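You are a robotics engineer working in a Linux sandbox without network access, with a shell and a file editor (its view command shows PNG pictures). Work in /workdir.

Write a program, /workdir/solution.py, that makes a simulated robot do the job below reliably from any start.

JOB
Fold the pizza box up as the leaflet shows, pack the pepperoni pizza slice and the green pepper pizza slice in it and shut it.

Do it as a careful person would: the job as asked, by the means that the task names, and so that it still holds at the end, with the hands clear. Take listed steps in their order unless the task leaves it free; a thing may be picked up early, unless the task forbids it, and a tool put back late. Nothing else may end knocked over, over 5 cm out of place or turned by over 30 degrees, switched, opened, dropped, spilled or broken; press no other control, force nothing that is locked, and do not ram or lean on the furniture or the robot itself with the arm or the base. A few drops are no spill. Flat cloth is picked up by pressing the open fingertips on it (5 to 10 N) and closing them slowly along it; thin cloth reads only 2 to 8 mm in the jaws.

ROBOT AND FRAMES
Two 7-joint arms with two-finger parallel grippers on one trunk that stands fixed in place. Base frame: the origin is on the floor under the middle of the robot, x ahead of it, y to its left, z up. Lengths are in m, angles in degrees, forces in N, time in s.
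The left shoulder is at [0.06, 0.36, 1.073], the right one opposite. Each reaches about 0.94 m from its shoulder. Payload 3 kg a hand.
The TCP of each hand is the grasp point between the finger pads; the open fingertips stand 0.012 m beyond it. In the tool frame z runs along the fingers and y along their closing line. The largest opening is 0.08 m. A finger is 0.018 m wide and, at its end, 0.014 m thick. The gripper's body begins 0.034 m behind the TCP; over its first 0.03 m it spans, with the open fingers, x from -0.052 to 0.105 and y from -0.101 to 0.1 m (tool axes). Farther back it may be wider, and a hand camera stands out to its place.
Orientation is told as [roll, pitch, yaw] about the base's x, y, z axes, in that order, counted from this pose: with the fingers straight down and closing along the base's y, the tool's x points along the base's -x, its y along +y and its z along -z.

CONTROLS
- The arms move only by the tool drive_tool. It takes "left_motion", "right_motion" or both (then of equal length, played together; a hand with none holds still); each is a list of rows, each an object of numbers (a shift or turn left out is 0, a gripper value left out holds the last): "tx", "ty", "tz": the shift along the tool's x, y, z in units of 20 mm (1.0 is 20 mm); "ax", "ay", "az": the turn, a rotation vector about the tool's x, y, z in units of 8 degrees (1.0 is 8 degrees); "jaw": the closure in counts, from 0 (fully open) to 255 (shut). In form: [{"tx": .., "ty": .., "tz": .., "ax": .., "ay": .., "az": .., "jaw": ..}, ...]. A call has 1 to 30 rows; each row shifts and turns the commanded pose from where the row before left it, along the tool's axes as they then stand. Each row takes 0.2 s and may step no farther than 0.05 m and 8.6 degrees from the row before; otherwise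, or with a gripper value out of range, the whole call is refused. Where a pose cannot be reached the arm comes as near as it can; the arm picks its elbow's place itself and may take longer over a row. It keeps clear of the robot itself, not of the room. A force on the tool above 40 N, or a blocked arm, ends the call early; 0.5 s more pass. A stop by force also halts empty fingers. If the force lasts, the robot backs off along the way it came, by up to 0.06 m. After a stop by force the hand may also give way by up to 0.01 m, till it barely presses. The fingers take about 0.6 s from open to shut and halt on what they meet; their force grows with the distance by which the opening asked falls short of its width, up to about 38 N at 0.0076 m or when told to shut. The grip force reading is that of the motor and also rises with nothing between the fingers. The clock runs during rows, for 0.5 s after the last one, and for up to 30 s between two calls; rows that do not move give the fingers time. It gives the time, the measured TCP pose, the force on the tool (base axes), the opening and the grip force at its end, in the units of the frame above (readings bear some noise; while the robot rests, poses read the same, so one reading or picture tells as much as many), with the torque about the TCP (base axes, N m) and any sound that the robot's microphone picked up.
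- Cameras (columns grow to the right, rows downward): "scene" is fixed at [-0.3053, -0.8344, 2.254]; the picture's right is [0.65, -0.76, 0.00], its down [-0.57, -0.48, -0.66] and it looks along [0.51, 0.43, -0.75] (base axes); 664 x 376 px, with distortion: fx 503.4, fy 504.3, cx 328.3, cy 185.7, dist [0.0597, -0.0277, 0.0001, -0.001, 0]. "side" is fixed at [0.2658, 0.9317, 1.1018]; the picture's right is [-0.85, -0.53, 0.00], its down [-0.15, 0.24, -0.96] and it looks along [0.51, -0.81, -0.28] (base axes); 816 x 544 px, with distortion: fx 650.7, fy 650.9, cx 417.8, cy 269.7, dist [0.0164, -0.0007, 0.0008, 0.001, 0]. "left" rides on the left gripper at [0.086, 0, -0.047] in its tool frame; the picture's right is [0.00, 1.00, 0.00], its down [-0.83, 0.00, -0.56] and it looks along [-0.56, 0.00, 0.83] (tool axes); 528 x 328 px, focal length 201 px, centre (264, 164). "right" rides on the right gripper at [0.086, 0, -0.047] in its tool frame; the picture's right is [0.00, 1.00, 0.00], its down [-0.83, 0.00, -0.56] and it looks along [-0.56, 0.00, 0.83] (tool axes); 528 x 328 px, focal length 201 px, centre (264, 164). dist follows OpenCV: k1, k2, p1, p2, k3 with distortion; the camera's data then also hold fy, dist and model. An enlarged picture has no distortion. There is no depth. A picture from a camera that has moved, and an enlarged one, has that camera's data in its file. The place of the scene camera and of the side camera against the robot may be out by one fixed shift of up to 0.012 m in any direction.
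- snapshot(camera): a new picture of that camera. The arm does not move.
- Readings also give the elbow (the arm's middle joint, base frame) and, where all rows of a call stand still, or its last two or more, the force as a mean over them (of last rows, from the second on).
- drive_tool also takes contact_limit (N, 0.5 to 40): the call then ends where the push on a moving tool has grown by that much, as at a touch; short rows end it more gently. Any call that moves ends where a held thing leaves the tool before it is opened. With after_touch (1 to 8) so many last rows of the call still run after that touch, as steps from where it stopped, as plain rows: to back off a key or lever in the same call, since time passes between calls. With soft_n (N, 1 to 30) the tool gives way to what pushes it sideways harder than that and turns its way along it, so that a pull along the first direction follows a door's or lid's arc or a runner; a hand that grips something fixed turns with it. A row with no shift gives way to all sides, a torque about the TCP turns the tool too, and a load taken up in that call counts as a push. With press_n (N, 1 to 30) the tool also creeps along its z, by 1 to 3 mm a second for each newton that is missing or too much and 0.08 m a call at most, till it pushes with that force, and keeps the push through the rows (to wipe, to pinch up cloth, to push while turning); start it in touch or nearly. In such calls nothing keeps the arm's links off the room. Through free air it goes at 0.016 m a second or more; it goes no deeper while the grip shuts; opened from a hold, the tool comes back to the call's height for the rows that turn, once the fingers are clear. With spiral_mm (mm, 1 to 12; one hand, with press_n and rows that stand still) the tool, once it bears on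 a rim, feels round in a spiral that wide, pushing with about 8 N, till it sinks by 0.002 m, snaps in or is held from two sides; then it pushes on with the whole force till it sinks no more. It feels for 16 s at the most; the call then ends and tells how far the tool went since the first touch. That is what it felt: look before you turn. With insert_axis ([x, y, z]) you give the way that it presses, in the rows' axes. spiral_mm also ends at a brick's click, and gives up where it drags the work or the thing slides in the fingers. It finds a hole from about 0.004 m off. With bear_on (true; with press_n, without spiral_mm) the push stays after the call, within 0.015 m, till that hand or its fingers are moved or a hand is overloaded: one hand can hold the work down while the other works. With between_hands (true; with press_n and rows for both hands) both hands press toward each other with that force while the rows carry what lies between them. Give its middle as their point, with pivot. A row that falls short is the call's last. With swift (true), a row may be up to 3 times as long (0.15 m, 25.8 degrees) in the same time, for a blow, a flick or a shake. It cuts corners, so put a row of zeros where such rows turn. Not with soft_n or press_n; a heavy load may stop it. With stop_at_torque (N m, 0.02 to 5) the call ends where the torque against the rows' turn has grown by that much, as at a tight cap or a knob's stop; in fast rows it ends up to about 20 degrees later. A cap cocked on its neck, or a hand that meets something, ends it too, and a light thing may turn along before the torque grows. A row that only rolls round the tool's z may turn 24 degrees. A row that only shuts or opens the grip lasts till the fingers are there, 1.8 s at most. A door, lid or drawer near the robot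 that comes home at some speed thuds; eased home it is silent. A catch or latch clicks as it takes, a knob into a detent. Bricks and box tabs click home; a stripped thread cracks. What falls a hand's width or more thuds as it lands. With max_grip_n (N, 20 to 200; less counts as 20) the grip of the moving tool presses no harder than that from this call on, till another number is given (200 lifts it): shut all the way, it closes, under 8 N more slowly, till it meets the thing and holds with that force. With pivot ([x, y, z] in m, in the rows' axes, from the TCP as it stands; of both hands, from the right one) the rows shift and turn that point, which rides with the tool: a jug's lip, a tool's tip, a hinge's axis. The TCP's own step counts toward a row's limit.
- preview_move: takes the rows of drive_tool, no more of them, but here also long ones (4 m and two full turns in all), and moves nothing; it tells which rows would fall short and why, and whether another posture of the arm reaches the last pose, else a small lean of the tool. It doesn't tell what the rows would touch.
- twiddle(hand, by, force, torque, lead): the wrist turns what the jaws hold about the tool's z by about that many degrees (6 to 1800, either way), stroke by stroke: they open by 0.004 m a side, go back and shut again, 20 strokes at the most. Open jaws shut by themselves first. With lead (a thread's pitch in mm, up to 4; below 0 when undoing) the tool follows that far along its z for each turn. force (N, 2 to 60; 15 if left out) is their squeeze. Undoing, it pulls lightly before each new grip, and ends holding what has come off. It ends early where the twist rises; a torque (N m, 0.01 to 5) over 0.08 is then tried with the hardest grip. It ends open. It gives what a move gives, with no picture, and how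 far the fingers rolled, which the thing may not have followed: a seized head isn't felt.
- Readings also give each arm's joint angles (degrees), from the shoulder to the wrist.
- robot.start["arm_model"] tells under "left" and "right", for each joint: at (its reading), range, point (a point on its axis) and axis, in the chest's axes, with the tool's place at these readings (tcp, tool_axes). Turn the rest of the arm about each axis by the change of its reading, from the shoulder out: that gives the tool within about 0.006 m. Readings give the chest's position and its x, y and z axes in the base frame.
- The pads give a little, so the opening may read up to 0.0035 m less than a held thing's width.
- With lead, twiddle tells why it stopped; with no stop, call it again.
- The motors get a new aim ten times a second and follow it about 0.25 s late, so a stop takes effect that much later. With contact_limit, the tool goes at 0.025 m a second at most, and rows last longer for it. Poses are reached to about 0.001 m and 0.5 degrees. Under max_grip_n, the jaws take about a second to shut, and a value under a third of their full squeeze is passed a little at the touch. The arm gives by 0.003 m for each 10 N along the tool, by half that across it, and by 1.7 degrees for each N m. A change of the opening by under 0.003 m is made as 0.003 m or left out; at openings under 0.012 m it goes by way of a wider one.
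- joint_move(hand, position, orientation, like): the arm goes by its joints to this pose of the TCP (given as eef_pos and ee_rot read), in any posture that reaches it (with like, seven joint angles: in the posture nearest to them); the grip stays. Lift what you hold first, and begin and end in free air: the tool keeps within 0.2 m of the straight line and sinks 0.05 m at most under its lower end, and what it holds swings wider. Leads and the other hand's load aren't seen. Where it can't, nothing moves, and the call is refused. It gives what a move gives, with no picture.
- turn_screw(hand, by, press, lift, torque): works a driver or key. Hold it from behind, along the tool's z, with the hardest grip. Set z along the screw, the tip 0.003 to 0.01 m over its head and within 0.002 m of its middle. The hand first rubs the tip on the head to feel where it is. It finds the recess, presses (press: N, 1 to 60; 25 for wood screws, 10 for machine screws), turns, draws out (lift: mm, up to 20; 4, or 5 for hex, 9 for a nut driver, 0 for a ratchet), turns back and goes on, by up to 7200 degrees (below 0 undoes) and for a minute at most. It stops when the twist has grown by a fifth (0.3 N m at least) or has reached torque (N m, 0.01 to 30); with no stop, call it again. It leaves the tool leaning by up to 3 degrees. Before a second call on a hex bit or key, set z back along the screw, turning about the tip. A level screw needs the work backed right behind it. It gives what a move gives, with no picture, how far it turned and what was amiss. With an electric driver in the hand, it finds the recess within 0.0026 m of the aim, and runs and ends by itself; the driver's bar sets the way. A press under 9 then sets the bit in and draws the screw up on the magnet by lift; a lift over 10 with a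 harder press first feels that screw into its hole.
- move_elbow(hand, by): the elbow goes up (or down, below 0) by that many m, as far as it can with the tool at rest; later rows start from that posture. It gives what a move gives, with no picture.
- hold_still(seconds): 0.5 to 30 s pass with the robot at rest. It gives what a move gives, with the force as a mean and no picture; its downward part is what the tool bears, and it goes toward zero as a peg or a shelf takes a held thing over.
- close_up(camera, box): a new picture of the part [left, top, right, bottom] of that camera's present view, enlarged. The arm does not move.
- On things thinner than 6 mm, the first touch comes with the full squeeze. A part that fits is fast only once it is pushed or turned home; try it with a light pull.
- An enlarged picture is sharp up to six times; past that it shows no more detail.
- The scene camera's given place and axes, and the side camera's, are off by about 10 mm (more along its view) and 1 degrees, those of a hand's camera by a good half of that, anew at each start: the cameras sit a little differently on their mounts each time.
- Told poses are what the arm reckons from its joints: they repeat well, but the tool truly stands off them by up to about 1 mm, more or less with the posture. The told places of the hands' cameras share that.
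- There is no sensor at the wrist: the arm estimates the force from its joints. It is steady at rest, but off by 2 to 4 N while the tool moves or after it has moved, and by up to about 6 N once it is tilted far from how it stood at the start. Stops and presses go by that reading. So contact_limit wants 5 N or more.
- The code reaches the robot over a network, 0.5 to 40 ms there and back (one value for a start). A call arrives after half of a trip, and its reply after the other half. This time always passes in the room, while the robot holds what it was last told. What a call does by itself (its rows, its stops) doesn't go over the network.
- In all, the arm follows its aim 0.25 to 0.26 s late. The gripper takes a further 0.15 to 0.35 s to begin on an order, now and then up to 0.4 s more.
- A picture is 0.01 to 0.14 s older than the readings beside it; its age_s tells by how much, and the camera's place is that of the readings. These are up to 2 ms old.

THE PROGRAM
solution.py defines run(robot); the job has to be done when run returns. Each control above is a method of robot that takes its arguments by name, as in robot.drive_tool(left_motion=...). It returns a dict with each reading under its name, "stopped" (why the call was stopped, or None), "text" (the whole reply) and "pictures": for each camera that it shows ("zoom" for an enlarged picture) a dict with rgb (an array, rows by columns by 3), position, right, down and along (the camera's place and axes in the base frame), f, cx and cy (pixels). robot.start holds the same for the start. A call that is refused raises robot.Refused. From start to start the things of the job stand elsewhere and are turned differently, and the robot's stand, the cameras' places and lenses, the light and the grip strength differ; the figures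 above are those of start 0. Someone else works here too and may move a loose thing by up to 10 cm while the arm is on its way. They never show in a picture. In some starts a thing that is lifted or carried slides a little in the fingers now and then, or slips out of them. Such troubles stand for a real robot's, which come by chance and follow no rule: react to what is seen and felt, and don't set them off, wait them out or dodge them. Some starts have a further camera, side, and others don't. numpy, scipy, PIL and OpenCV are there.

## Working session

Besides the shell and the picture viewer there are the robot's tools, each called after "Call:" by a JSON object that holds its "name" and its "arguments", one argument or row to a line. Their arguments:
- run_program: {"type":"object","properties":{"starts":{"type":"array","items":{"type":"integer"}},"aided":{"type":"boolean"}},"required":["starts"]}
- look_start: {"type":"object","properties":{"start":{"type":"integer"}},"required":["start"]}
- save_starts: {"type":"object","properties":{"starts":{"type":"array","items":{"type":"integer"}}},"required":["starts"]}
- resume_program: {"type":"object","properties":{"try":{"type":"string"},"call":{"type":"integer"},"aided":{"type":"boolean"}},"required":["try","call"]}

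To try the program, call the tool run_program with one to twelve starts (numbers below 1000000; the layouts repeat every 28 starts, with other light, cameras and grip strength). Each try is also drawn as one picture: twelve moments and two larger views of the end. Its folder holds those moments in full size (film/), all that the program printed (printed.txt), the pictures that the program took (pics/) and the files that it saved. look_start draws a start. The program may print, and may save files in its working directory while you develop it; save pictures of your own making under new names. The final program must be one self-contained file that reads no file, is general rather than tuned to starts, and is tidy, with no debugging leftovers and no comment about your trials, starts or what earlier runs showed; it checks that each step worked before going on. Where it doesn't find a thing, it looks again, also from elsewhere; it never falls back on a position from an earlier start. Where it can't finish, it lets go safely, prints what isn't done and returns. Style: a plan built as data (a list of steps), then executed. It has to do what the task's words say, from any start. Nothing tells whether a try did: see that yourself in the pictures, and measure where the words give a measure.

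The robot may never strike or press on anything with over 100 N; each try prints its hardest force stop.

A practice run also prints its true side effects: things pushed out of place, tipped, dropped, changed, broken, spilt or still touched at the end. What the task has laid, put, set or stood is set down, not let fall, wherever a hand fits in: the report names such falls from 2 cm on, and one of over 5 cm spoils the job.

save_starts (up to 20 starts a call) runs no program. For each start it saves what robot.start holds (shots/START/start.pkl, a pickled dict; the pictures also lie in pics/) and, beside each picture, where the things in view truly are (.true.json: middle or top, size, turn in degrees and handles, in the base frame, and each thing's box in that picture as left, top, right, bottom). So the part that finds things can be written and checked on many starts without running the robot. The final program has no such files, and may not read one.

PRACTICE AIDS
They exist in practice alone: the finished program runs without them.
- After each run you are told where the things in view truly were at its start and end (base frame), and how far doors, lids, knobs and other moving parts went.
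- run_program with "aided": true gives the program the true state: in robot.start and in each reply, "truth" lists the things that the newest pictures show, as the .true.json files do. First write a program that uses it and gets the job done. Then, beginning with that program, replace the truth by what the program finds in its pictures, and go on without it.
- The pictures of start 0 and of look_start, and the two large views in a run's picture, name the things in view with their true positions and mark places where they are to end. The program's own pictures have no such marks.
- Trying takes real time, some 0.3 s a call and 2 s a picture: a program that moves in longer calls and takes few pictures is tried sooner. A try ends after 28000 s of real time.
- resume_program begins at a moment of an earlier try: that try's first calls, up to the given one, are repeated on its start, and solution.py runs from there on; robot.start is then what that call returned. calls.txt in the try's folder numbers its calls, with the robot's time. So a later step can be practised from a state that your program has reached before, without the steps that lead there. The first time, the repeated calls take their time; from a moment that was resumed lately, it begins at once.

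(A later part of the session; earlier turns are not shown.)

```bash
cd /workdir; cat src/b_box.py src/d_cell.py src/e_side.py
```

```text
TABLE, CARD, BOARD = 740.0, 3.0, 12.0
SLICE_TOP = TABLE + 16

# The flat blank in the box's axes. Each panel: its parent, a point on its crease, the way it extends, its outline.
def mirrored(half):
    return half + [(-u, v) for u, v in reversed(half)]


PANELS = {
    "base": (None, (0, 0), None, mirrored([(91.5, -96.5), (91.5, 96.5)])),
    "front wall": ("base", (0, -96.5), -V, mirrored([(93, -96.5), (93, -144.5)])),
    "wall top": ("front wall", (0, -144.5), -V, mirrored([(89, -144.5), (89, -151.3)])),
    "inner wall": ("wall top", (0, -151.3), -V,
                   mirrored([(89, -151.3), (86, -198), (66, -198), (64, -200.8), (32, -200.8), (30, -198)])),
    "back wall": ("base", (0, 96.5), V, mirrored([(93, 96.5), (93, 144.7)])),
    "lid": ("back wall", (0, 144.7), V, mirrored([(87, 144.7), (87, 327.7)])),
    "flap": ("lid", (0, 327.7), V, mirrored([(82, 327.7), (70.3, 366.8)])),
}
for SIGN, NAME in ((-1, "left"), (1, "right")):
    for PART, PARENT, CREASE, WAY, OUTLINE in (
            ("side", "base", (91.5, 0), SIGN * U, [(91.5, -93.2), (139.5, -93.2), (139.5, 93.2), (91.5, 93.2)]),
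            ("front ear", NAME + " side", (115, -93.2), -V, [(95, -93.2), (137.5, -93.2), (137.5, -133.5), (127.8, -153.5), (95, -153.5)]),
            ("back ear", NAME + " side", (115, 93.2), V, [(95, 93.2), (137.5, 93.2), (137.5, 128.2), (127.6, 148.2), (95, 148.2)]),
            ("wing", "lid", (87, 240), SIGN * U, [(87, 148), (97, 153), (106, 160), (114, 170), (121, 182), (126.7, 195), (126.7, 304.7), (87, 320)])):
        PANELS[NAME + " " + PART] = (PARENT, (SIGN * CREASE[0], CREASE[1]), WAY, [(SIGN * u, v) for u, v in OUTLINE])


def panel(box, name, folds):
    """The axes that carry the flat blank's coordinates of a panel to where it stands with these folds."""
    parent, crease, way, _ = PANELS[name]
    if parent is None:
        return box
    return panel(box, parent, folds).turned(vec(*crease, 1.5), np.cross(way, Z), folds.get(name, 0.0))


def panels(box, folds):
    frames = {None: box}
    for name, (parent, crease, way, _) in PANELS.items():
        frames[name] = frames[parent].turned(vec(*crease, 1.5), vec(way[1], -way[0], 0), folds[name]) if folds.get(name) else frames[parent]
    del frames[None]
    return frames


LOCAL = Frame((0, 0, 0), 0.0)
SLICES = ("green pepper", "pepperoni")
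PARK = {"left": Pose((400, 500, 1100), DOWN, 80), "right": Pose((400, -500, 1100), DOWN, 80)}
SURVEY = {"left": Pose((520, 280, 1130), grip(0, (V, 18)), 80), "right": Pose((520, -220, 1130), grip(0, (V, 18)), 80)}

# Corners of the fingers, the gripper's body, its camera and the wrist, in tool axes.
HULL = np.array([(x, y, z) for xs, ys, zs in (((0,), (-54, 54), (12,)), ((-31, 31), (-103, 0, 103), (-34, -108)),
                                              ((108,), (-17, 17), (-48, -81)), ((-53,), (0,), (-43,)),
                                              ((-60, 60), (-60, 60), (-200, -270)))
                 for x in xs for y in ys for z in zs], float)


def hull(pose):
    return pose.p + HULL @ pose.R.T


def outline(box, folds, spacing=40.0):
    """Points along the edges of all panels."""
    return np.vstack([place(frame, np.vstack([[(*p, 0) for p in PANELS[name][3]], *rim(PANELS[name][3], spacing)[0]]))
                      for name, frame in panels(box, folds).items()])


class Cell:
    """The robot with what it knows of the table: where the box lies, how far it is folded, and where there is room."""

    def __init__(self, robot):
        self.rig = Rig(robot)
        self.mounts = {hand: np.zeros(6) for hand in HANDS}
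        self.calibrated = set()
        self.box, self.folds, self.room, self.slices = None, {}, None, {}

    def shoot(self, hand):
        picture = self.rig.call("snapshot", camera=hand)["pictures"][hand]
        return Shot(hand, picture, self.rig.pose(hand).p)

    def view(self, shot):
        return shot.corrected(self.mounts[shot.hand])

    def top(self):
        """The height of the box's highest edge."""
        return TABLE + 30 if self.box is None else max(outline(self.box, self.folds)[:, 2].max(), TABLE + 30)

    def travel(self, hand, pose, then=(), swivel=15.0):
        """Goes over everything on the table to a pose, in a posture that can go on to further poses."""
        rig, level = self.rig, self.top() + 25
        for extra in (0, 40, 90, 150):
            start, end = (each.shifted(Z * max(0, level + extra - hull(each)[:, 2].min())) for each in (rig.aim[hand], pose))
            first = rig.arms[hand].posture(start, near=np.array(rig.read[hand + "_joint angles"], float))[0]
            angles, miss = rig.postures(hand, [end, pose, *then], swivel)
            way = [hull(Pose(*rig.arms[hand].forward(first + (angles[0] - first) * k)[2:])) for k in np.linspace(0, 1, 12)]
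            if np.min(way, axis=(0, 1))[2] > level - 12:
                break
        if miss > 3:
            raise Trouble("a pose was out of reach")
        if start.p[2] > rig.aim[hand].p[2] + 1:
            rig.move(hand, start)
        rig.swing(hand, end, angles[0])
        if end.p[2] > pose.p[2] + 1 or pose.gap is not None and abs(pose.gap - rig.gap(hand)) > 3:
            rig.play({hand: [end] + rig.line(hand, [pose], 25)})

    def park(self, hand):
        if np.linalg.norm(self.rig.pose(hand).p - PARK[hand].p) > 30:
            self.travel(hand, PARK[hand])

    def survey(self):
        """Finds the box, the slices and the free room, from as many places as it takes."""
        shots = []
        for shift in ((0, 0, 0), (60, -110, 0), (-40, 130, 30)):
            for hand in HANDS[::1 if shift[1] > 0 else -1]:
                self.travel(hand, SURVEY[hand].shifted(vec(*shift)))
            shots += [self.view(self.shoot(hand)) for hand in HANDS]
            self.box = self.find_box(shots)
            for name in SLICES:
                found, score = max((find_slice(shot, name, vec(720, -100, SLICE_TOP + BOARD), 420) for shot in shots[-2:]), key=lambda each: each[1])
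                if score > 0.6:
                    self.slices[name] = found
            if len(shots) > 2 and self.box is not None and len(self.slices) == len(SLICES):
                self.room = Room(shots, self.box, self.slices.values())
                return
        raise Trouble("the box or a slice is not to be seen")

    def find_box(self, shots):
        """The box wherever it lies, or None."""
        best = (40, None)
        for half in (0, 180):
            guess = search_box(shots, self.folds, np.arange(450, 950, 16), np.arange(-400, 650, 16), half + np.arange(-90, 90, 6))
            for shot in shots:
                box, _, _, fits = fit_box([shot], np.zeros(6), guess, self.folds, calibrate=True, reaches=(14, 6, 3))
                good, wrong = sum(fits.values())
                best = max(best, (good - 5 * wrong, box), key=lambda each: each[0])
        return best[1]

    def calibrate(self, hand):
        """Finds how a hand's camera sits on its mount, from pictures of the box taken while the hand turns on the spot."""
        if hand in self.calibrated:
            return
        self.park(other(hand))
        spot = vec(*self.box.point(0, 30, 0)[:2], self.top() + 170)
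        shoulder = self.rig.arms[hand].points[1] * (1, 1, 0) + spot * Z
        while self.rig.arms[hand].spare(spot, -Z) < 40 or self.room.clearance(spot) < 125:
            spot += 0.02 * (shoulder - spot)
        yaws = (-190, -80, 30) if hand == "left" else (170, 60, -50)
        poses = [Pose(spot, grip(yaw), 80) for yaw in yaws]
        self.travel(hand, poses[0], poses[1:])
        shots = [self.shoot(hand)]
        for pose in poses[1:]:
            self.rig.move(hand, pose, angle=20)
            shots.append(self.shoot(hand))
        for y in (-170, 170):
            pose = Pose(vec(min(spot[0], 540), spot[1] + y, spot[2] + 30), grip(0), 80)
            if self.rig.arms[hand].spare(pose.p, -Z) > 20:
                self.rig.move(hand, pose)
                shots.append(self.shoot(hand))
        loose = {name: 5.0 for name, angle in self.folds.items() if angle}
        for guess in (lambda: self.box, lambda: self.find_box(shots) or self.box):
            box, folds, mount, fits = fit_box(shots, np.zeros(6), guess(), self.folds, loose, True, (16, 8, 4, 2))
            if trusty(fits, 200):
                self.box, self.folds, self.mounts[hand] = box, folds, mount
                self.calibrated.add(hand)
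                return
        raise Trouble("the %s camera does not make out the box" % hand)

    def look(self, hand, loose=None):
        """Measures the box and its loose folds with a hand's camera. Gives how far the box was from where it was thought to be."""
        loose = {**{name: 2.0 for name, angle in self.folds.items() if angle}, **(loose or {})}
        shot, before = self.shoot(hand), self.box
        near = np.arange(-120, 121, 8.0)
        for guess in (lambda: before, lambda: search_box([self.view(shot)], self.folds, before.origin[0] + near, before.origin[1] + near,
                                                         before.yaw + np.arange(-40, 41, 4))):
            box, folds, _, self.fits = fit_box([shot], self.mounts[hand], guess(), self.folds, loose)
            if trusty(self.fits, 30):
                self.box, self.folds = box, folds
                return np.linalg.norm(box.origin - before.origin) + 2 * abs(wrap(box.yaw - before.yaw))
        raise Trouble("the box is not where it was")


def other(hand):
    return HANDS[1 - HANDS.index(hand)]


def trusty(fits, least):
    good, wrong = sum(fits.values())
    return good >= least and wrong <= 0.15 * good


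SIDES = {-1: "left", 1: "right"}
HEEL = vec(-45.5, 1.8)


def straddle(box, s, v, yaw, tilt, gap):
    """The jaws across a side's crease, the inner finger on the base and the outer one raised by a tilt."""
    crease = Frame(box.point(s * 91.5, v, 0), box.yaw + 90 * (1 - s))
    lift = np.interp(tilt, (0, 5), (CARD - HEEL[1] - 14 * sin(min(tilt, 0)), 0))
    return crease.pose((HEEL[0], 0, HEEL[1] + lift), grip(yaw, (V, -tilt)), (0, np.sign(yaw) * (gap / 2 + 14), 12))


def closing_gap(angle, tilt):
    """The opening at which the outer finger's pad meets the side's outer face when it stands at an angle."""
    face = np.outer(np.arange(0, 48.1, 0.25), (cos(angle), sin(angle))) + (1.5 * sin(angle), 1.5 - 1.5 * cos(angle)) - HEEL
    across, up = face @ (cos(tilt), sin(tilt)), face @ (-sin(tilt), cos(tilt))
    return (across - 0.4 * np.maximum(up - 17, 0))[up > -1].max() - 14


def fold_side(cell, hand, s, v, yaw, over=143.0):
    """One finger presses the base down. The other lifts the side by its edge, gets under it and closes it past upright."""
    rig, name = cell.rig, SIDES[s] + " side"

    def at(tilt, gap=80.0):
        return straddle(cell.box, s, v, yaw, tilt, gap)

    def state():
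        pose, gap = rig.pose(hand), rig.gap(hand)
        tips = [cell.box.local(pose.p + pose.R @ vec(0, -np.sign(yaw) * y, 12)) for y in (gap / 2, -gap / 2 - 14)]
        return [vec(s * tip[0] - 91.5, tip[2] - rise) for tip in tips]

    cell.travel(hand, at(0).shifted(110 * Z, 80), [at(26, 17)])
    cell.look(hand)
    out = cell.box.way(s, 0, 0)
    rise = rig.touch(hand, at(-1.1).shifted(5 * out))
    rig.shift(hand, rig.give(hand, 6 * Z) + 2 * Z, step=2)
    true = rig.settle(hand, at(-2.7).shifted(5 * out + (rise + 1.5) * Z))
    rig.shift(hand, -8.5 * out, step=2)
    cell.box = Frame(cell.box.origin + out * (state()[0][0] - 48), cell.box.yaw)
    note(cell, hand, "nudged", state())
    rig.move(hand, *(true(at(-1.7)).shifted(rise * Z + rig.give(hand, -press * Z)) for press in (4, 22)), step=1.5)
    true = rig.settle(hand, Pose(rig.pose(hand).p, at(-1.7).R))
    base = true(rig.pose(hand)).p - true(at(-1.7)).p
    note(cell, hand, "pressed", state())
    last = vec(-1.7, 80)

    def close(steps, press):
        nonlocal last, base
        base = base + rig.give(hand, Z * np.clip(rig.force(hand)[2] - press, -8, 8) * 0.7)
        path = []
        for tilt, gap, ask in steps:
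            path += [true(at(*(last + (vec(tilt, gap) - last) * k))).shifted(base, ask) for k in (0.2, 0.8, 1)]
            last = vec(tilt, gap)
        rig.play({hand: path})
        note(cell, hand, "%.0f %.0f %.0f" % tuple(steps[-1]), state())

    def by_edge(angle, short):
        toe = vec(48 * cos(angle), 0.8 + 48 * sin(angle)) - HEEL
        tilt = np.degrees(np.arctan2(toe[1], toe[0])) - np.interp(angle, (0, 10), (1.1, 0))
        gap = min(np.linalg.norm(toe) - 14, 80)
        return tilt, gap, gap - short

    def by_face(angle, short):
        tilt = np.interp(angle, (17, 40, 60, 90, 143), (-1, 10, 15, 20, 26))
        gap = closing_gap(angle, tilt)
        return tilt, gap, gap - short

    short = 4.0
    for angle in (0, 3, 8, 14, 20, 26, 31, 36, 40):
        close([by_edge(angle, short)], 22)
        short = np.clip(short + np.clip((12 - rig.read[hand + "_grip_force"]) / 4.5, -1.5, 1.8), 3.3, 8)
    rig.wait(3)
    close([by_edge(33, 0), by_edge(24, 0), (6, 80, 80), (-1, 80, 80)], 18)
    angles = np.arange(20, over + 0.1, 0.5)
    gaps = np.array([by_face(angle, 0)[1] for angle in angles])
    stages = [by_face(np.interp(-gap, -gaps, angles), 2.5) for gap in np.linspace(gaps[0], gaps[-1], 17)]
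    for k in range(0, len(stages), 3):
        close(stages[k:k + 3], 19)
    rig.wait(8)
    note(cell, hand, "held", state())
    close([(tilt, gap, gap) for tilt, gap, _ in stages[-2:-9:-1]], 14)
    rig.move(hand, rig.pose(hand).shifted(4 * Z), step=3)
    rig.move(hand, at(15, 66).shifted(12 * Z, 66), at(0).shifted(110 * Z, 80), step=20)
    cell.folds[name] = 0.59 * over
    cell.look(hand, {name: 15.0})
```

```bash
cd /workdir; cat src/c_see.py; cat dev/hooks.py dev/mk.sh dev/last.sh dev/e31.py
```

```text
class Shot:
    """A picture of a hand's camera. Its tone is 0 on the blue table, about 0.5 on grey things and 1 on the card."""

    def __init__(self, hand, picture, tcp):
        self.hand, self.tcp, self.f = hand, tcp, picture["f"]
        self.origin = 1000 * np.array(picture["position"], float)
        self.axes = Rotation.from_matrix(np.c_[picture["right"], picture["down"], picture["along"]]).as_matrix()
        self.centre = vec(picture["cx"], picture["cy"]) - 0.5
        self.rgb = np.asarray(picture["rgb"], np.float32)
        soft = cv2.GaussianBlur(self.rgb, (0, 0), 0.8) + 6
        warmth = np.log(soft[..., 0] / soft[..., 2])
        blue = (warmth < -0.15) & (soft[..., 2] > 60)
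        self.tone = (warmth - (np.median(warmth[blue]) if blue.sum() > 500 else -0.38)) / 0.76
        self.step = self.rgb[..., 0] - self.rgb[..., 2]

    def corrected(self, mount, sag=np.zeros(6)):
        """This picture, with the camera shifted and turned on its mount, and the hand off its told pose by a sag."""
        shot, lean = copy.copy(self), turn(sag[3:], 1.0)
        shot.origin = self.tcp + sag[:3] + lean @ (self.origin + self.axes @ mount[:3] - self.tcp)
        shot.axes = lean @ self.axes @ turn(mount[3:], 1.0)
        return shot

    def project(self, points):
        seen = (points - self.origin) @ self.axes
        return self.centre + self.f * seen[..., :2] / np.maximum(seen[..., 2:], 1e-3)

    @staticmethod
    def sample(image, pixels, outside=0.5):
        flat = np.clip(pixels, -9, 9999).reshape(-1, 2).astype(np.float32)
        flat = np.pad(flat, ((0, -len(flat) % 1024), (0, 0))).reshape(-1, 1024, 2)
        values = cv2.remap(image, flat, None, cv2.INTER_LINEAR, borderValue=(outside,) * 3)
        return values.reshape(-1, *image.shape[2:])[:pixels.size // 2].reshape(*pixels.shape[:-1], *image.shape[2:])


def rim(outline, spacing):
    """Points along an outline, each with the direction of its edge."""
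    points, ways = [], []
    for a, b in zip(outline, outline[1:] + outline[:1]):
        a, b = vec(*a, 0), vec(*b, 0)
        length = np.linalg.norm(b - a)
        n = int(length / spacing + 0.4)
        points += [a + (b - a) * (k + 0.5) / n for k in range(n)]
        ways += [(b - a) / length] * n
    return np.array(points), np.array(ways)


RIMS = {name: rim(outline, 7.0) for name, (_, _, _, outline) in PANELS.items()}


def place(frame, points):
    return frame.origin + points @ frame.axes.T


def match_outline(shot, box, folds, reach):
    """Pairs points on the outline of the box as it should look with the card-to-table edges within some pixels of them."""
    frames = panels(box, folds)
    cover = np.zeros(shot.tone.shape, np.uint8)
    corners = {}
    for name, frame in frames.items():
        solid = np.array([(u, v, z) for z in (0, CARD) for u, v in PANELS[name][3]], float)
        corners[name] = np.clip(shot.project(place(frame, solid)), -3000, 3000)
        for face in np.split(corners[name], 2):
            cv2.fillPoly(cover, [np.int32(face * 16)], 1, shift=4)
    steps = np.arange(-reach - 4, reach + 4.1, 0.5)
    matches = []
    for name, frame in frames.items():
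        points, ways = RIMS[name]
        low, high = (shot.project(place(frame, points + Z * z)) for z in (0, CARD))
        along = shot.project(place(frame, points + ways)) - low
        normal = along[:, ::-1] * (1, -1) / (np.linalg.norm(along, axis=1)[:, None] + 1e-9)
        normal *= np.sign(((low - corners[name].mean(axis=0)) * normal).sum(axis=1))[:, None]
        top = ((high - low) * normal).sum(axis=1) > 0
        pixel = np.where(top[:, None], high, low)
        free = sum(shot.sample(cover, pixel + k * normal, 1) for k in (2.5, 5)) == 0
        lines = pixel[:, None] + steps[:, None] * normal[:, None]
        tone, step = shot.sample(shot.tone, lines), shot.sample(shot.step, lines, 0)
        edge = (np.minimum(tone[:, :-16], tone[:, 2:-14]) > 0.72) & (np.maximum(tone[:, 14:-2], tone[:, 16:]) < 0.3)
        drop = (step[:, 7:-9] - step[:, 9:-7]) * edge / (1 + (steps[8:-8] / reach) ** 2)
        inside, outside = pixel - 2.5 * normal, pixel + 3 * normal
        wrong = free & (shot.sample(cover, inside, 0) > 0) & ((shot.sample(shot.tone, inside) < 0.3) | (shot.sample(shot.tone, outside) > 0.85))
        found, offsets = free & (drop.max(axis=1) > 5), []
        for profile, k in zip(step[found], drop[found].argmax(axis=1) + 8):
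            fall = np.maximum(profile[k - 4:k + 4] - profile[k - 3:k + 5], 0) ** 2
            offsets.append(fall @ (steps[k - 4:k + 4] + 0.25) / fall.sum())
        matches.append((name, (points + np.outer(top, Z * CARD))[found], pixel[found] + normal[found] * np.array(offsets)[:, None],
                        normal[found], wrong.sum()))
    return matches


def fit_box(shots, mount, box, folds, loose=None, calibrate=False, reaches=(12, 6, 3, 2)):
    """Fits the box's place to one camera's pictures; with it the loose folds (name: how unsure) and, if asked, the mount.

    Gives the box, its folds, the mount, and for each panel how many outline points fit and how many are plainly wrong.
    """
    loose = loose or {}
    stands = [next(k for k, other in enumerate(shots) if np.linalg.norm(other.tcp - shot.tcp) < 3) for shot in shots]
    stands = np.unique(stands, return_inverse=True)[1]
    start = np.r_[box.origin[:2], box.yaw, [folds.get(name, 0.0) for name in loose], mount, np.zeros(6 * stands.max() + 6)]
    spread = np.r_[60, 60, 20, list(loose.values()), vec(6, 6, 6, 0.6, 0.6, 0.6) * (1 if calibrate else 1e-3),
                   [0.4, 0.4, 0.6, 0.2, 0.2, 0.1] * (stands.max() + 1)]

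    def unpack(x):
        x = start + x * spread
        sixes = x[3 + len(loose):].reshape(-1, 6)
        views = [shot.corrected(sixes[0], sixes[1 + k]) for shot, k in zip(shots, stands)]
        return Frame((*x[:2], box.origin[2]), x[2]), {**folds, **dict(zip(loose, x[3:]))}, sixes[0], views

    def misses(x, matches):
        at, bent, _, views = unpack(x)
        frames = panels(at, bent)
        return [(name, ((view.project(place(frames[name], points)) - pixels) * normals).sum(axis=1), wrong)
                for view, found in zip(views, matches) for name, points, pixels, normals, wrong in found]

    def cost(x, matches, scale):
        miss = np.concatenate([each for _, each, _ in misses(x, matches)])
        return np.r_[np.sign(miss) * np.sqrt(np.log1p((miss / scale) ** 2)), x]

    x = np.zeros(len(start))
    for reach in reaches:
        at, bent, _, views = unpack(x)
        matches = [match_outline(view, at, bent, reach) for view in views]
        x = least_squares(cost, x, args=(matches, reach / 4), method="lm", max_nfev=8 * len(x)).x
    fits = {name: np.zeros(2, int) for name in PANELS}
    for name, miss, wrong in misses(x, matches):
        fits[name] += (np.abs(miss) < 1.2).sum(), wrong
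    return (*unpack(x)[:3], fits)


def search_box(shots, folds, xs, ys, yaws):
    """The place on a grid at which the box covers the most card and the least table, with table all round it."""
    flat = Frame((0, 0, 0), 0)
    inner, plan = [], np.zeros((800, 800), np.uint8)
    for name, (_, _, _, outline) in PANELS.items():
        frame, points = panel(flat, name, folds), rim(outline, 45.0 if name != "wall top" else 999.0)[0].reshape(-1, 3)
        middle = vec(*np.mean(outline, axis=0), 0)
        inner += list(place(frame, points + 10 * (middle - points) / np.linalg.norm(middle - points, axis=1)[:, None]))
        cv2.fillPoly(plan, [np.int32(place(frame, np.array([(*p, 0) for p in outline]))[:, :2] + 400)], 1)
    ring = max(cv2.findContours(cv2.dilate(plan, np.ones((25, 25))), cv2.RETR_EXTERNAL, cv2.CHAIN_APPROX_NONE)[0], key=len)[::30, 0] - 400.0
    points = np.vstack([inner, np.c_[ring, np.zeros(len(ring))]])
    weights = np.r_[np.ones(len(inner)), -0.5 * np.ones(len(ring))] / len(inner)
    maps = [cv2.GaussianBlur(np.float32(shot.tone > 0.75) - np.float32(shot.tone < 0.25), (0, 0), 2) for shot in shots]
    grid = np.array([(x, y, TABLE) for x in xs for y in ys])
    best = []
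    for yaw in yaws:
        placed = grid[:, None] + points @ turn(Z, yaw).T
        score = sum(shot.sample(image, shot.project(placed), 0) for shot, image in zip(shots, maps)) @ weights
        best.append((score.max(), Frame(grid[score.argmax()], yaw)))
    return max(best, key=lambda each: each[0])[1]


def top_view(shot, image, frame, us, vs, outside):
    """A picture as it lies on a level plane: rows along the frame's u, columns along its v."""
    u, v = np.meshgrid(us, vs, indexing="ij")
    return shot.sample(image, shot.project(place(frame, np.dstack([u, v, 0 * u]))), outside)


def slice_pattern(name, step):
    """The top of a slice in a dark margin: cheese, four toppings in a zigzag, sauce and crust."""
    image = np.full((121, 273, 3), (140, 105, 65), np.float32)
    image[7:114, 7:266] = 190, 80, 55
    image[7:114, 7:222] = 245, 235, 165
    image[14:107, 234:258] = 228, 172, 95
    for k in range(4):
        if name == "pepperoni":
            cv2.circle(image, (42 + 50 * k, 60 + 17 * (-1) ** k), 25, (185, 80, 78), -1)
        else:
            cv2.circle(image, (42 + 50 * k, 60 - 17 * (-1) ** k), 23, (95, 110, 55), 6)
    frame = (np.arange(-(half // step), half // step + 1) * step * 2 + 2 * half for half in (30, 68))
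    rows, columns = (np.int32(each) for each in frame)
    return np.ascontiguousarray(cv2.GaussianBlur(image, (0, 0), 1.5 * step)[rows][:, columns])


def find_slice(shot, name, around, radius):
    """The axes of a slice whose top is level with a point and within a distance of it, and how well it matches (0 to 1)."""
    best = (-1.0, Frame(around, 0.0))
    for step, turns in ((2.5, np.arange(0, 360, 6)), (1.0, np.arange(-4.5, 5, 1.5))):
        pattern, guess = slice_pattern(name, step), best[1]
        us, vs = (np.arange(-(radius // step) - n // 2, radius // step + n // 2 + 1) * step for n in pattern.shape[:2])
        best = (-1.0, guess)
        for angle in turns:
            frame = Frame(guess.origin, guess.yaw + angle)
            scores = cv2.matchTemplate(top_view(shot, shot.rgb, frame, us, vs, 0), pattern, cv2.TM_CCOEFF_NORMED)
            spot = np.unravel_index(scores.argmax(), scores.shape)
            if scores[spot] > best[0]:
                best = (scores[spot], Frame(frame.point(*(vec(*spot) - radius // step) * step, 0), frame.yaw))
        radius = 8
    return best[1], float(best[0])


class Room:
    """Where the table is free, seen from above. Low things are the board and the slices; all else counts as tall."""

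    STEP, XS, YS = 5.0, np.arange(100, 1300, 5.0), np.arange(-800, 1100, 5.0)

    def __init__(self, shots, box, slices):
        level = Frame((0, 0, TABLE), 0.0)
        free = np.zeros((len(self.XS), len(self.YS)), np.uint8)
        for shot in shots:
            blue = np.float32((shot.tone < 0.25) & (shot.rgb[..., 2] > 70))
            free |= top_view(shot, blue, level, self.XS, self.YS, 0) > 0.5
        _, labels, sizes, _ = cv2.connectedComponentsWithStats(cv2.morphologyEx(free, cv2.MORPH_OPEN, np.ones((3, 3))))
        free = np.uint8((labels > 0) & (sizes[labels, cv2.CC_STAT_AREA] > 0.15 * sizes[1:, cv2.CC_STAT_AREA].max()))
        fronts = self.XS[free.argmax(axis=0)][free.sum(axis=0) > 40]
        self.edge = float(np.percentile(fronts, 30))
        for _, _, _, outline in PANELS.values():
            corners = self.cells(place(box, np.array([(*p, 0) for p in outline], float)))
            cv2.fillPoly(free, [corners[:, ::-1].copy()], 1)
            cv2.polylines(free, [corners[:, ::-1].copy()], True, 1, 4)
        free[self.XS < self.edge + 20] = 1
        free = cv2.morphologyEx(free, cv2.MORPH_CLOSE, np.ones((4, 4)))
        low = np.zeros_like(free)
        for each in slices:
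            cv2.line(low, *(tuple(map(int, self.cells(each.point(0, v, 0))[::-1])) for v in (-50, 50)), 1, 38)
        self.maps = [self.STEP * (cv2.distanceTransform(mask, cv2.DIST_L2, 5) - cv2.distanceTransform(1 - mask, cv2.DIST_L2, 5))
                     for mask in (free, free | low)]

    def cells(self, points):
        return np.int32(np.round((points[..., :2] - (self.XS[0], self.YS[0])) / self.STEP))

    def clearance(self, points):
        """How far each point is from the things on the table."""
        cells = np.clip(self.cells(points), 0, (len(self.XS) - 1, len(self.YS) - 1))
        anything, tall = (each[cells[..., 0], cells[..., 1]] for each in self.maps)
        height = points[..., 2] - TABLE
        return np.minimum(np.maximum(anything, 3 * (height - 32)), tall + 0.2 * height)

# ---------------- dev only ----------------
import pickle, sys, time
from PIL import Image
_log=open('log.txt','w'); _print=print
def print(*a,**k):
    _print(*a,**k,file=_log); _log.flush()
np.set_printoptions(suppress=True,linewidth=220,precision=1)
def _seg(a,b,n=8): return a+(b-a)*np.linspace(0,1,n)[:,None]
HB=[((-9,9),(-54,54),(-5,12)),((-24,24),(-101,101),(-60,-34)),((-31,31),(-103,103),(-108,-60)),((-53,-28),(-18,18),(-80,-43)),((75,108),(-17,17),(-81,-48))]
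def _boxpts(bx,d=12):
    g=[np.linspace(a,b,max(2,int((b-a)/d)+1)) for a,b in bx]
    return np.stack(np.meshgrid(*g),-1).reshape(-1,3)
HP=np.vstack([_boxpts(b) for b in HB[1:]])
def spheres(arm,q):
    P,A,p,R=arm.forward(np.array(q,float)); z=R[:,2]
    S=[np.c_[_seg(P[0],P[2]),[65]*8],np.c_[_seg(P[2],P[3],3),[68]*3],np.c_[_seg(P[3],P[4],10),[58]*10],np.c_[_seg(P[4],p-210*z,3),[55]*3],np.c_[_seg(p-250*z,p-150*z,4),[52,52,48,44]]]
    b=-arm.outward*A[5]; f=(P[3]-P[4])/np.linalg.norm(P[3]-P[4])
    S.append(np.array([[*(P[4]+75*b),55],[*(P[4]+85*b+50*f),40],[*(P[4]+80*b+100*f),35],[*(P[4]+55*b+160*f),40]]))
    return np.vstack(S),p,R
def boxdist(pts,p,R,gap):
    L=(pts-p)@R; out=[]
    for i,b in enumerate(HB):
        b=np.array(b,float)
        if i==0: b[1]=(-gap/2-24,gap/2+24); b[2]=(-34,12)
        d=np.maximum(b[:,0]-L,L-b[:,1]); out.append(np.linalg.norm(np.maximum(d,0),axis=1)+np.minimum(d.max(1),0))
    return np.min(out,0)
def clearance(rig):
    S={h:spheres(rig.arms[h],rig.read[h+'_joint angles']) for h in HANDS}
    a,b=S['left'][0],S['right'][0]
    arm=(np.linalg.norm(a[:,None,:3]-b[None,:,:3],axis=2)-a[:,3:]-b[:,3]).min()
    hand=1e9
    for h,o in(('left','right'),('right','left')):
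        s,p,R=S[h]; s2,p2,R2=S[o]
        hand=min(hand,(boxdist(s2[:,:3],p,R,rig.gap(h))-s2[:,3]).min(),boxdist(HP@R2.T+p2,p,R,rig.gap(h)).min())
    return round(arm),round(hand)
def tableclear(arm,q,edge=430):
    S=spheres(arm,q)[0]; return round(float((np.hypot(np.maximum(S[:,2]-740,0),np.maximum(edge-S[:,0],0))-S[:,3]).min()))
def handclear(P,g):
    out=1e9
    for h,o in(('left','right'),('right','left')):
        z=P[o].R[:,2]; p=P[o].p
        out=min(out,boxdist(HP@P[o].R.T+p,P[h].p,P[h].R,g[h]).min(),(boxdist(_seg(p-250*z,p-150*z,4),P[h].p,P[h].R,g[h])-[52,52,48,44]).min())
    return out
HIDE=[]
import base64,zlib,os
_Rig=Rig
SHORT=lambda k:k.replace('left ','L').replace('right ','R').replace('front ','f').replace('back ','b').replace('lid w','w').replace('lid f','f').replace(' ','')
class Rig(_Rig):
    def __init__(s,robot):
        s.T={}; s.k=0; s.cams={}; s.n=N0; s.robot=robot; s.aided='truth' in robot.start or AIDED
        st=dict(robot.start)
        s.eat(st)
        if 'left_eef_pos' not in st or 'chest position' not in st: st.update(robot.hold_still(seconds=0.5)); s.n+=1
        st.setdefault('arm_model',ARM_MODEL)
        class P: pass
        p=P(); p.start=st
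        _Rig.__init__(s,p); s.robot=robot
    def eat(s,r):
        for t in r.get('truth',[]) or []: s.T[t['name'].replace('pizza box ','')]=t; t['n']=s.n
    def call(s,name,**a):
        try: r=_Rig.call(s,name,**a)
        except s.robot.Refused as e:
            s.n+=1; print('REFUSED',s.n,name,str(e)[:200]); raise
        s.n+=1; s.eat(r)
        if r.get('stopped'): print('STOP',s.n,name,r['stopped'][:160])
        for l in r['text'].split('\n'):
            if 'out of reach' in l: print('SHORT',s.n,l[:160])
            if 'sound' in l or 'heard' in l: print('SOUND',s.n,l[:100])
        if name in('drive_tool','joint_move'):
            c=clearance(s)
            c=(*c,*[tableclear(s.arms[h],s.read[h+'_joint angles']) for h in HANDS])
            if min(c)<6: print('CLEAR',s.n,c)
        return r
    def play(s,paths,**o):
        n=max(map(len,paths.values())); g={h:s.gap(h) for h in HANDS}; worst=1e9
        for i in range(n):
            P={h:(paths[h][min(i,len(paths[h])-1)] if h in paths else s.aim[h]) for h in HANDS}
            for h in HANDS: g[h]=g[h] if P[h].gap is None else P[h].gap
            if np.linalg.norm(P['left'].p-P['right'].p)<330: worst=min(worst,handclear(P,g))
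        if worst<6: print('HANDS near',s.n,round(worst))
        return _Rig.play(s,paths,**o)
    def zoom(s,cam,P,rad):
        if cam not in s.cams: s.cams[cam]=s.call('snapshot',camera=cam)['pictures'][cam]
        pic=s.cams[cam]
        d=P/1000-pic['position']; z=d@pic['along']
        u=pic['cx']+pic['f']*(d@pic['right'])/z; v=pic['cy']+pic['f']*(d@pic['down'])/z; r=pic['f']*rad/1000/z
        H,W=pic['rgb'].shape[:2]; ru=r*W/H
        return s.call('close_up',camera=cam,box=[int(max(0,u-ru)),int(max(0,v-r)),int(min(W,u+ru)),int(min(H,v+r))])['pictures']['zoom']
    def save(s,img,tag):
        Image.fromarray(img).save('v%03d_%s.png'%(s.n,str(tag).replace(' ','')))
    def true(s):
        M={'pizza box':(0,0),'right side':(91.5,0),'left side':(-91.5,0),'front wall':(0,-96.5),'back wall':(0,96.5)}
        ks=[k for k in M if k in s.T and s.T[k]['n']==s.n]
        if len(ks)<2: return None
        A=np.array([M[k] for k in ks]);Q=1000*np.array([s.T[k].get('pivot',s.T[k]['centre'])[:2] for k in ks]);a=A-A.mean(0);q=Q-Q.mean(0)
        th=np.degrees(np.arctan2((a[:,0]*q[:,1]-a[:,1]*q[:,0]).sum(),(a*q).sum()))
        return Frame((*(Q.mean(0)-turn(Z,th)[:2,:2]@A.mean(0)),740),th)
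    def angles(s):
        return ' '.join('%s=%d'%(SHORT(k),round(t['now'])) for k,t in sorted(s.T.items()) if "now" in t and t['n']==s.n and abs(t["now"])>1.5 and not any(x in k for x in HIDE))
def boxerr(cell):
    T=cell.rig.true()
    return '' if T is None else 'err %s'%np.r_[T.local(cell.box.origin)[:2],wrap(cell.box.yaw-T.yaw)]
VERBOSE=1; PEEK=None
def note(cell,h,tag,extra=''):
    r=cell.rig; B=cell.box; p=r.pose(h); t=''
    if not VERBOSE: return
    if PEEK and r.aided:
        r.save(r.zoom(PEEK[0],B.point(*PEEK[1]),PEEK[2])['rgb'],tag); t=boxerr(cell)+' '+r.angles()
    print(' ',r.n,tag,h[0],np.ravel(extra) if len(extra) else B.local(p.p+12*p.R[:,2]),'e',(p.p-r.aim[h].p)@B.axes,'F',(r.force(h)@B.axes).round(),'w %.1f %.0f'%(r.gap(h),r.read[h+'_grip_force']),t)
_Cell=Cell
class Cell(_Cell):
    def __init__(s,robot):
        _Cell.__init__(s,robot)
        if STATE:
            d=pickle.loads(zlib.decompress(base64.b64decode(STATE)))
            F=lambda x: Frame(*x)
            s.mounts,s.calibrated,s.folds=d['mounts'],d['calibrated'],d['folds']; s.box=F(d['box']); s.slices={k:F(v) for k,v in d['slices'].items()}
            s.room=Room.__new__(Room); s.room.edge=d['edge']; s.room.maps=[m.astype(np.float32) for m in d['maps']]
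            s.rig.aim={h:Pose(*d['aim'][h]) for h in HANDS}; s.__dict__.update(d['more'])
    def dump(s,tag=''):
        F=lambda f:(f.origin,f.axes)
        if s.room is None: return
        d=dict(mounts=s.mounts,calibrated=s.calibrated,folds=s.folds,box=F(s.box),slices={k:F(v) for k,v in s.slices.items()},edge=s.room.edge,maps=[np.clip(m,-300,300).astype(np.int16) for m in s.room.maps],aim={h:(a.p,a.R,a.gap) for h,a in s.rig.aim.items()},more={k:v for k,v in s.__dict__.items() if k in('done','packed','clicks')})
        open('state%03d.b64'%s.rig.n,'wb').write(base64.b64encode(zlib.compress(pickle.dumps(d))))
        print('STATE',s.rig.n,tag)
    def shoot(s,hand):
        shot=_Cell.shoot(s,hand)
        if s.box is not None:
            T=s.rig.true()
            pickle.dump(dict(hand=hand,pic=dict(rgb=shot.rgb.astype(np.uint8),f=shot.f,cx=shot.centre[0]+.5,cy=shot.centre[1]+.5,position=shot.origin/1000,right=shot.axes[:,0],down=shot.axes[:,1],along=shot.axes[:,2]),tcp=shot.tcp,mount=s.mounts[hand],box=(s.box.origin,s.box.axes),folds=dict(s.folds),true=T and (T.origin,T.axes),T=dict(s.rig.T),n=s.rig.n),open('shot%03d.pkl'%s.rig.n,'wb'))
        return shot
    def calibrate(s,hand):
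        if hand in s.calibrated: return
        _Cell.calibrate(s,hand); print('CAL',s.rig.n,hand,s.mounts[hand],boxerr(s))
    def look(s,hand,*a,**k):
        try: d=_Cell.look(s,hand,*a,**k)
        except Trouble:
            print('LOST',s.rig.n,hand,sum(s.fits.values()),s.rig.angles()); raise
        print('LOOK',s.rig.n,hand[0],np.r_[s.box.origin[:2],s.box.yaw].round(),'moved %.1f'%d,boxerr(s),sum(s.fits.values()),' '.join('%s=%d'%(SHORT(k),round(v)) for k,v in sorted(s.folds.items()) if abs(v)>1.5 and not any(x in k for x in HIDE)),'|',s.rig.angles())
        return d
#!/bin/bash
# mk.sh driver.py [statefile]
cd /workdir; { cat src/[a-y]_*.py dev/armmodel.txt
if [ -n "$2" ]; then echo "STATE='$(cat $2)'; N0=$((10#$(basename $2 .b64 | tr -d a-z))); AIDED=True"; else echo "STATE=None; N0=0; AIDED=False"; fi
cat dev/hooks.py $1; } > solution.py; python3 -m py_compile solution.py
#!/bin/bash
ls -d /workdir/runs/* | tail -1
def run(robot):
    global PEEK
    c=Cell(robot)
    PEEK=('side',(-60,50,30),130)
    fold_side(c,'left',-1,50,-90)
```

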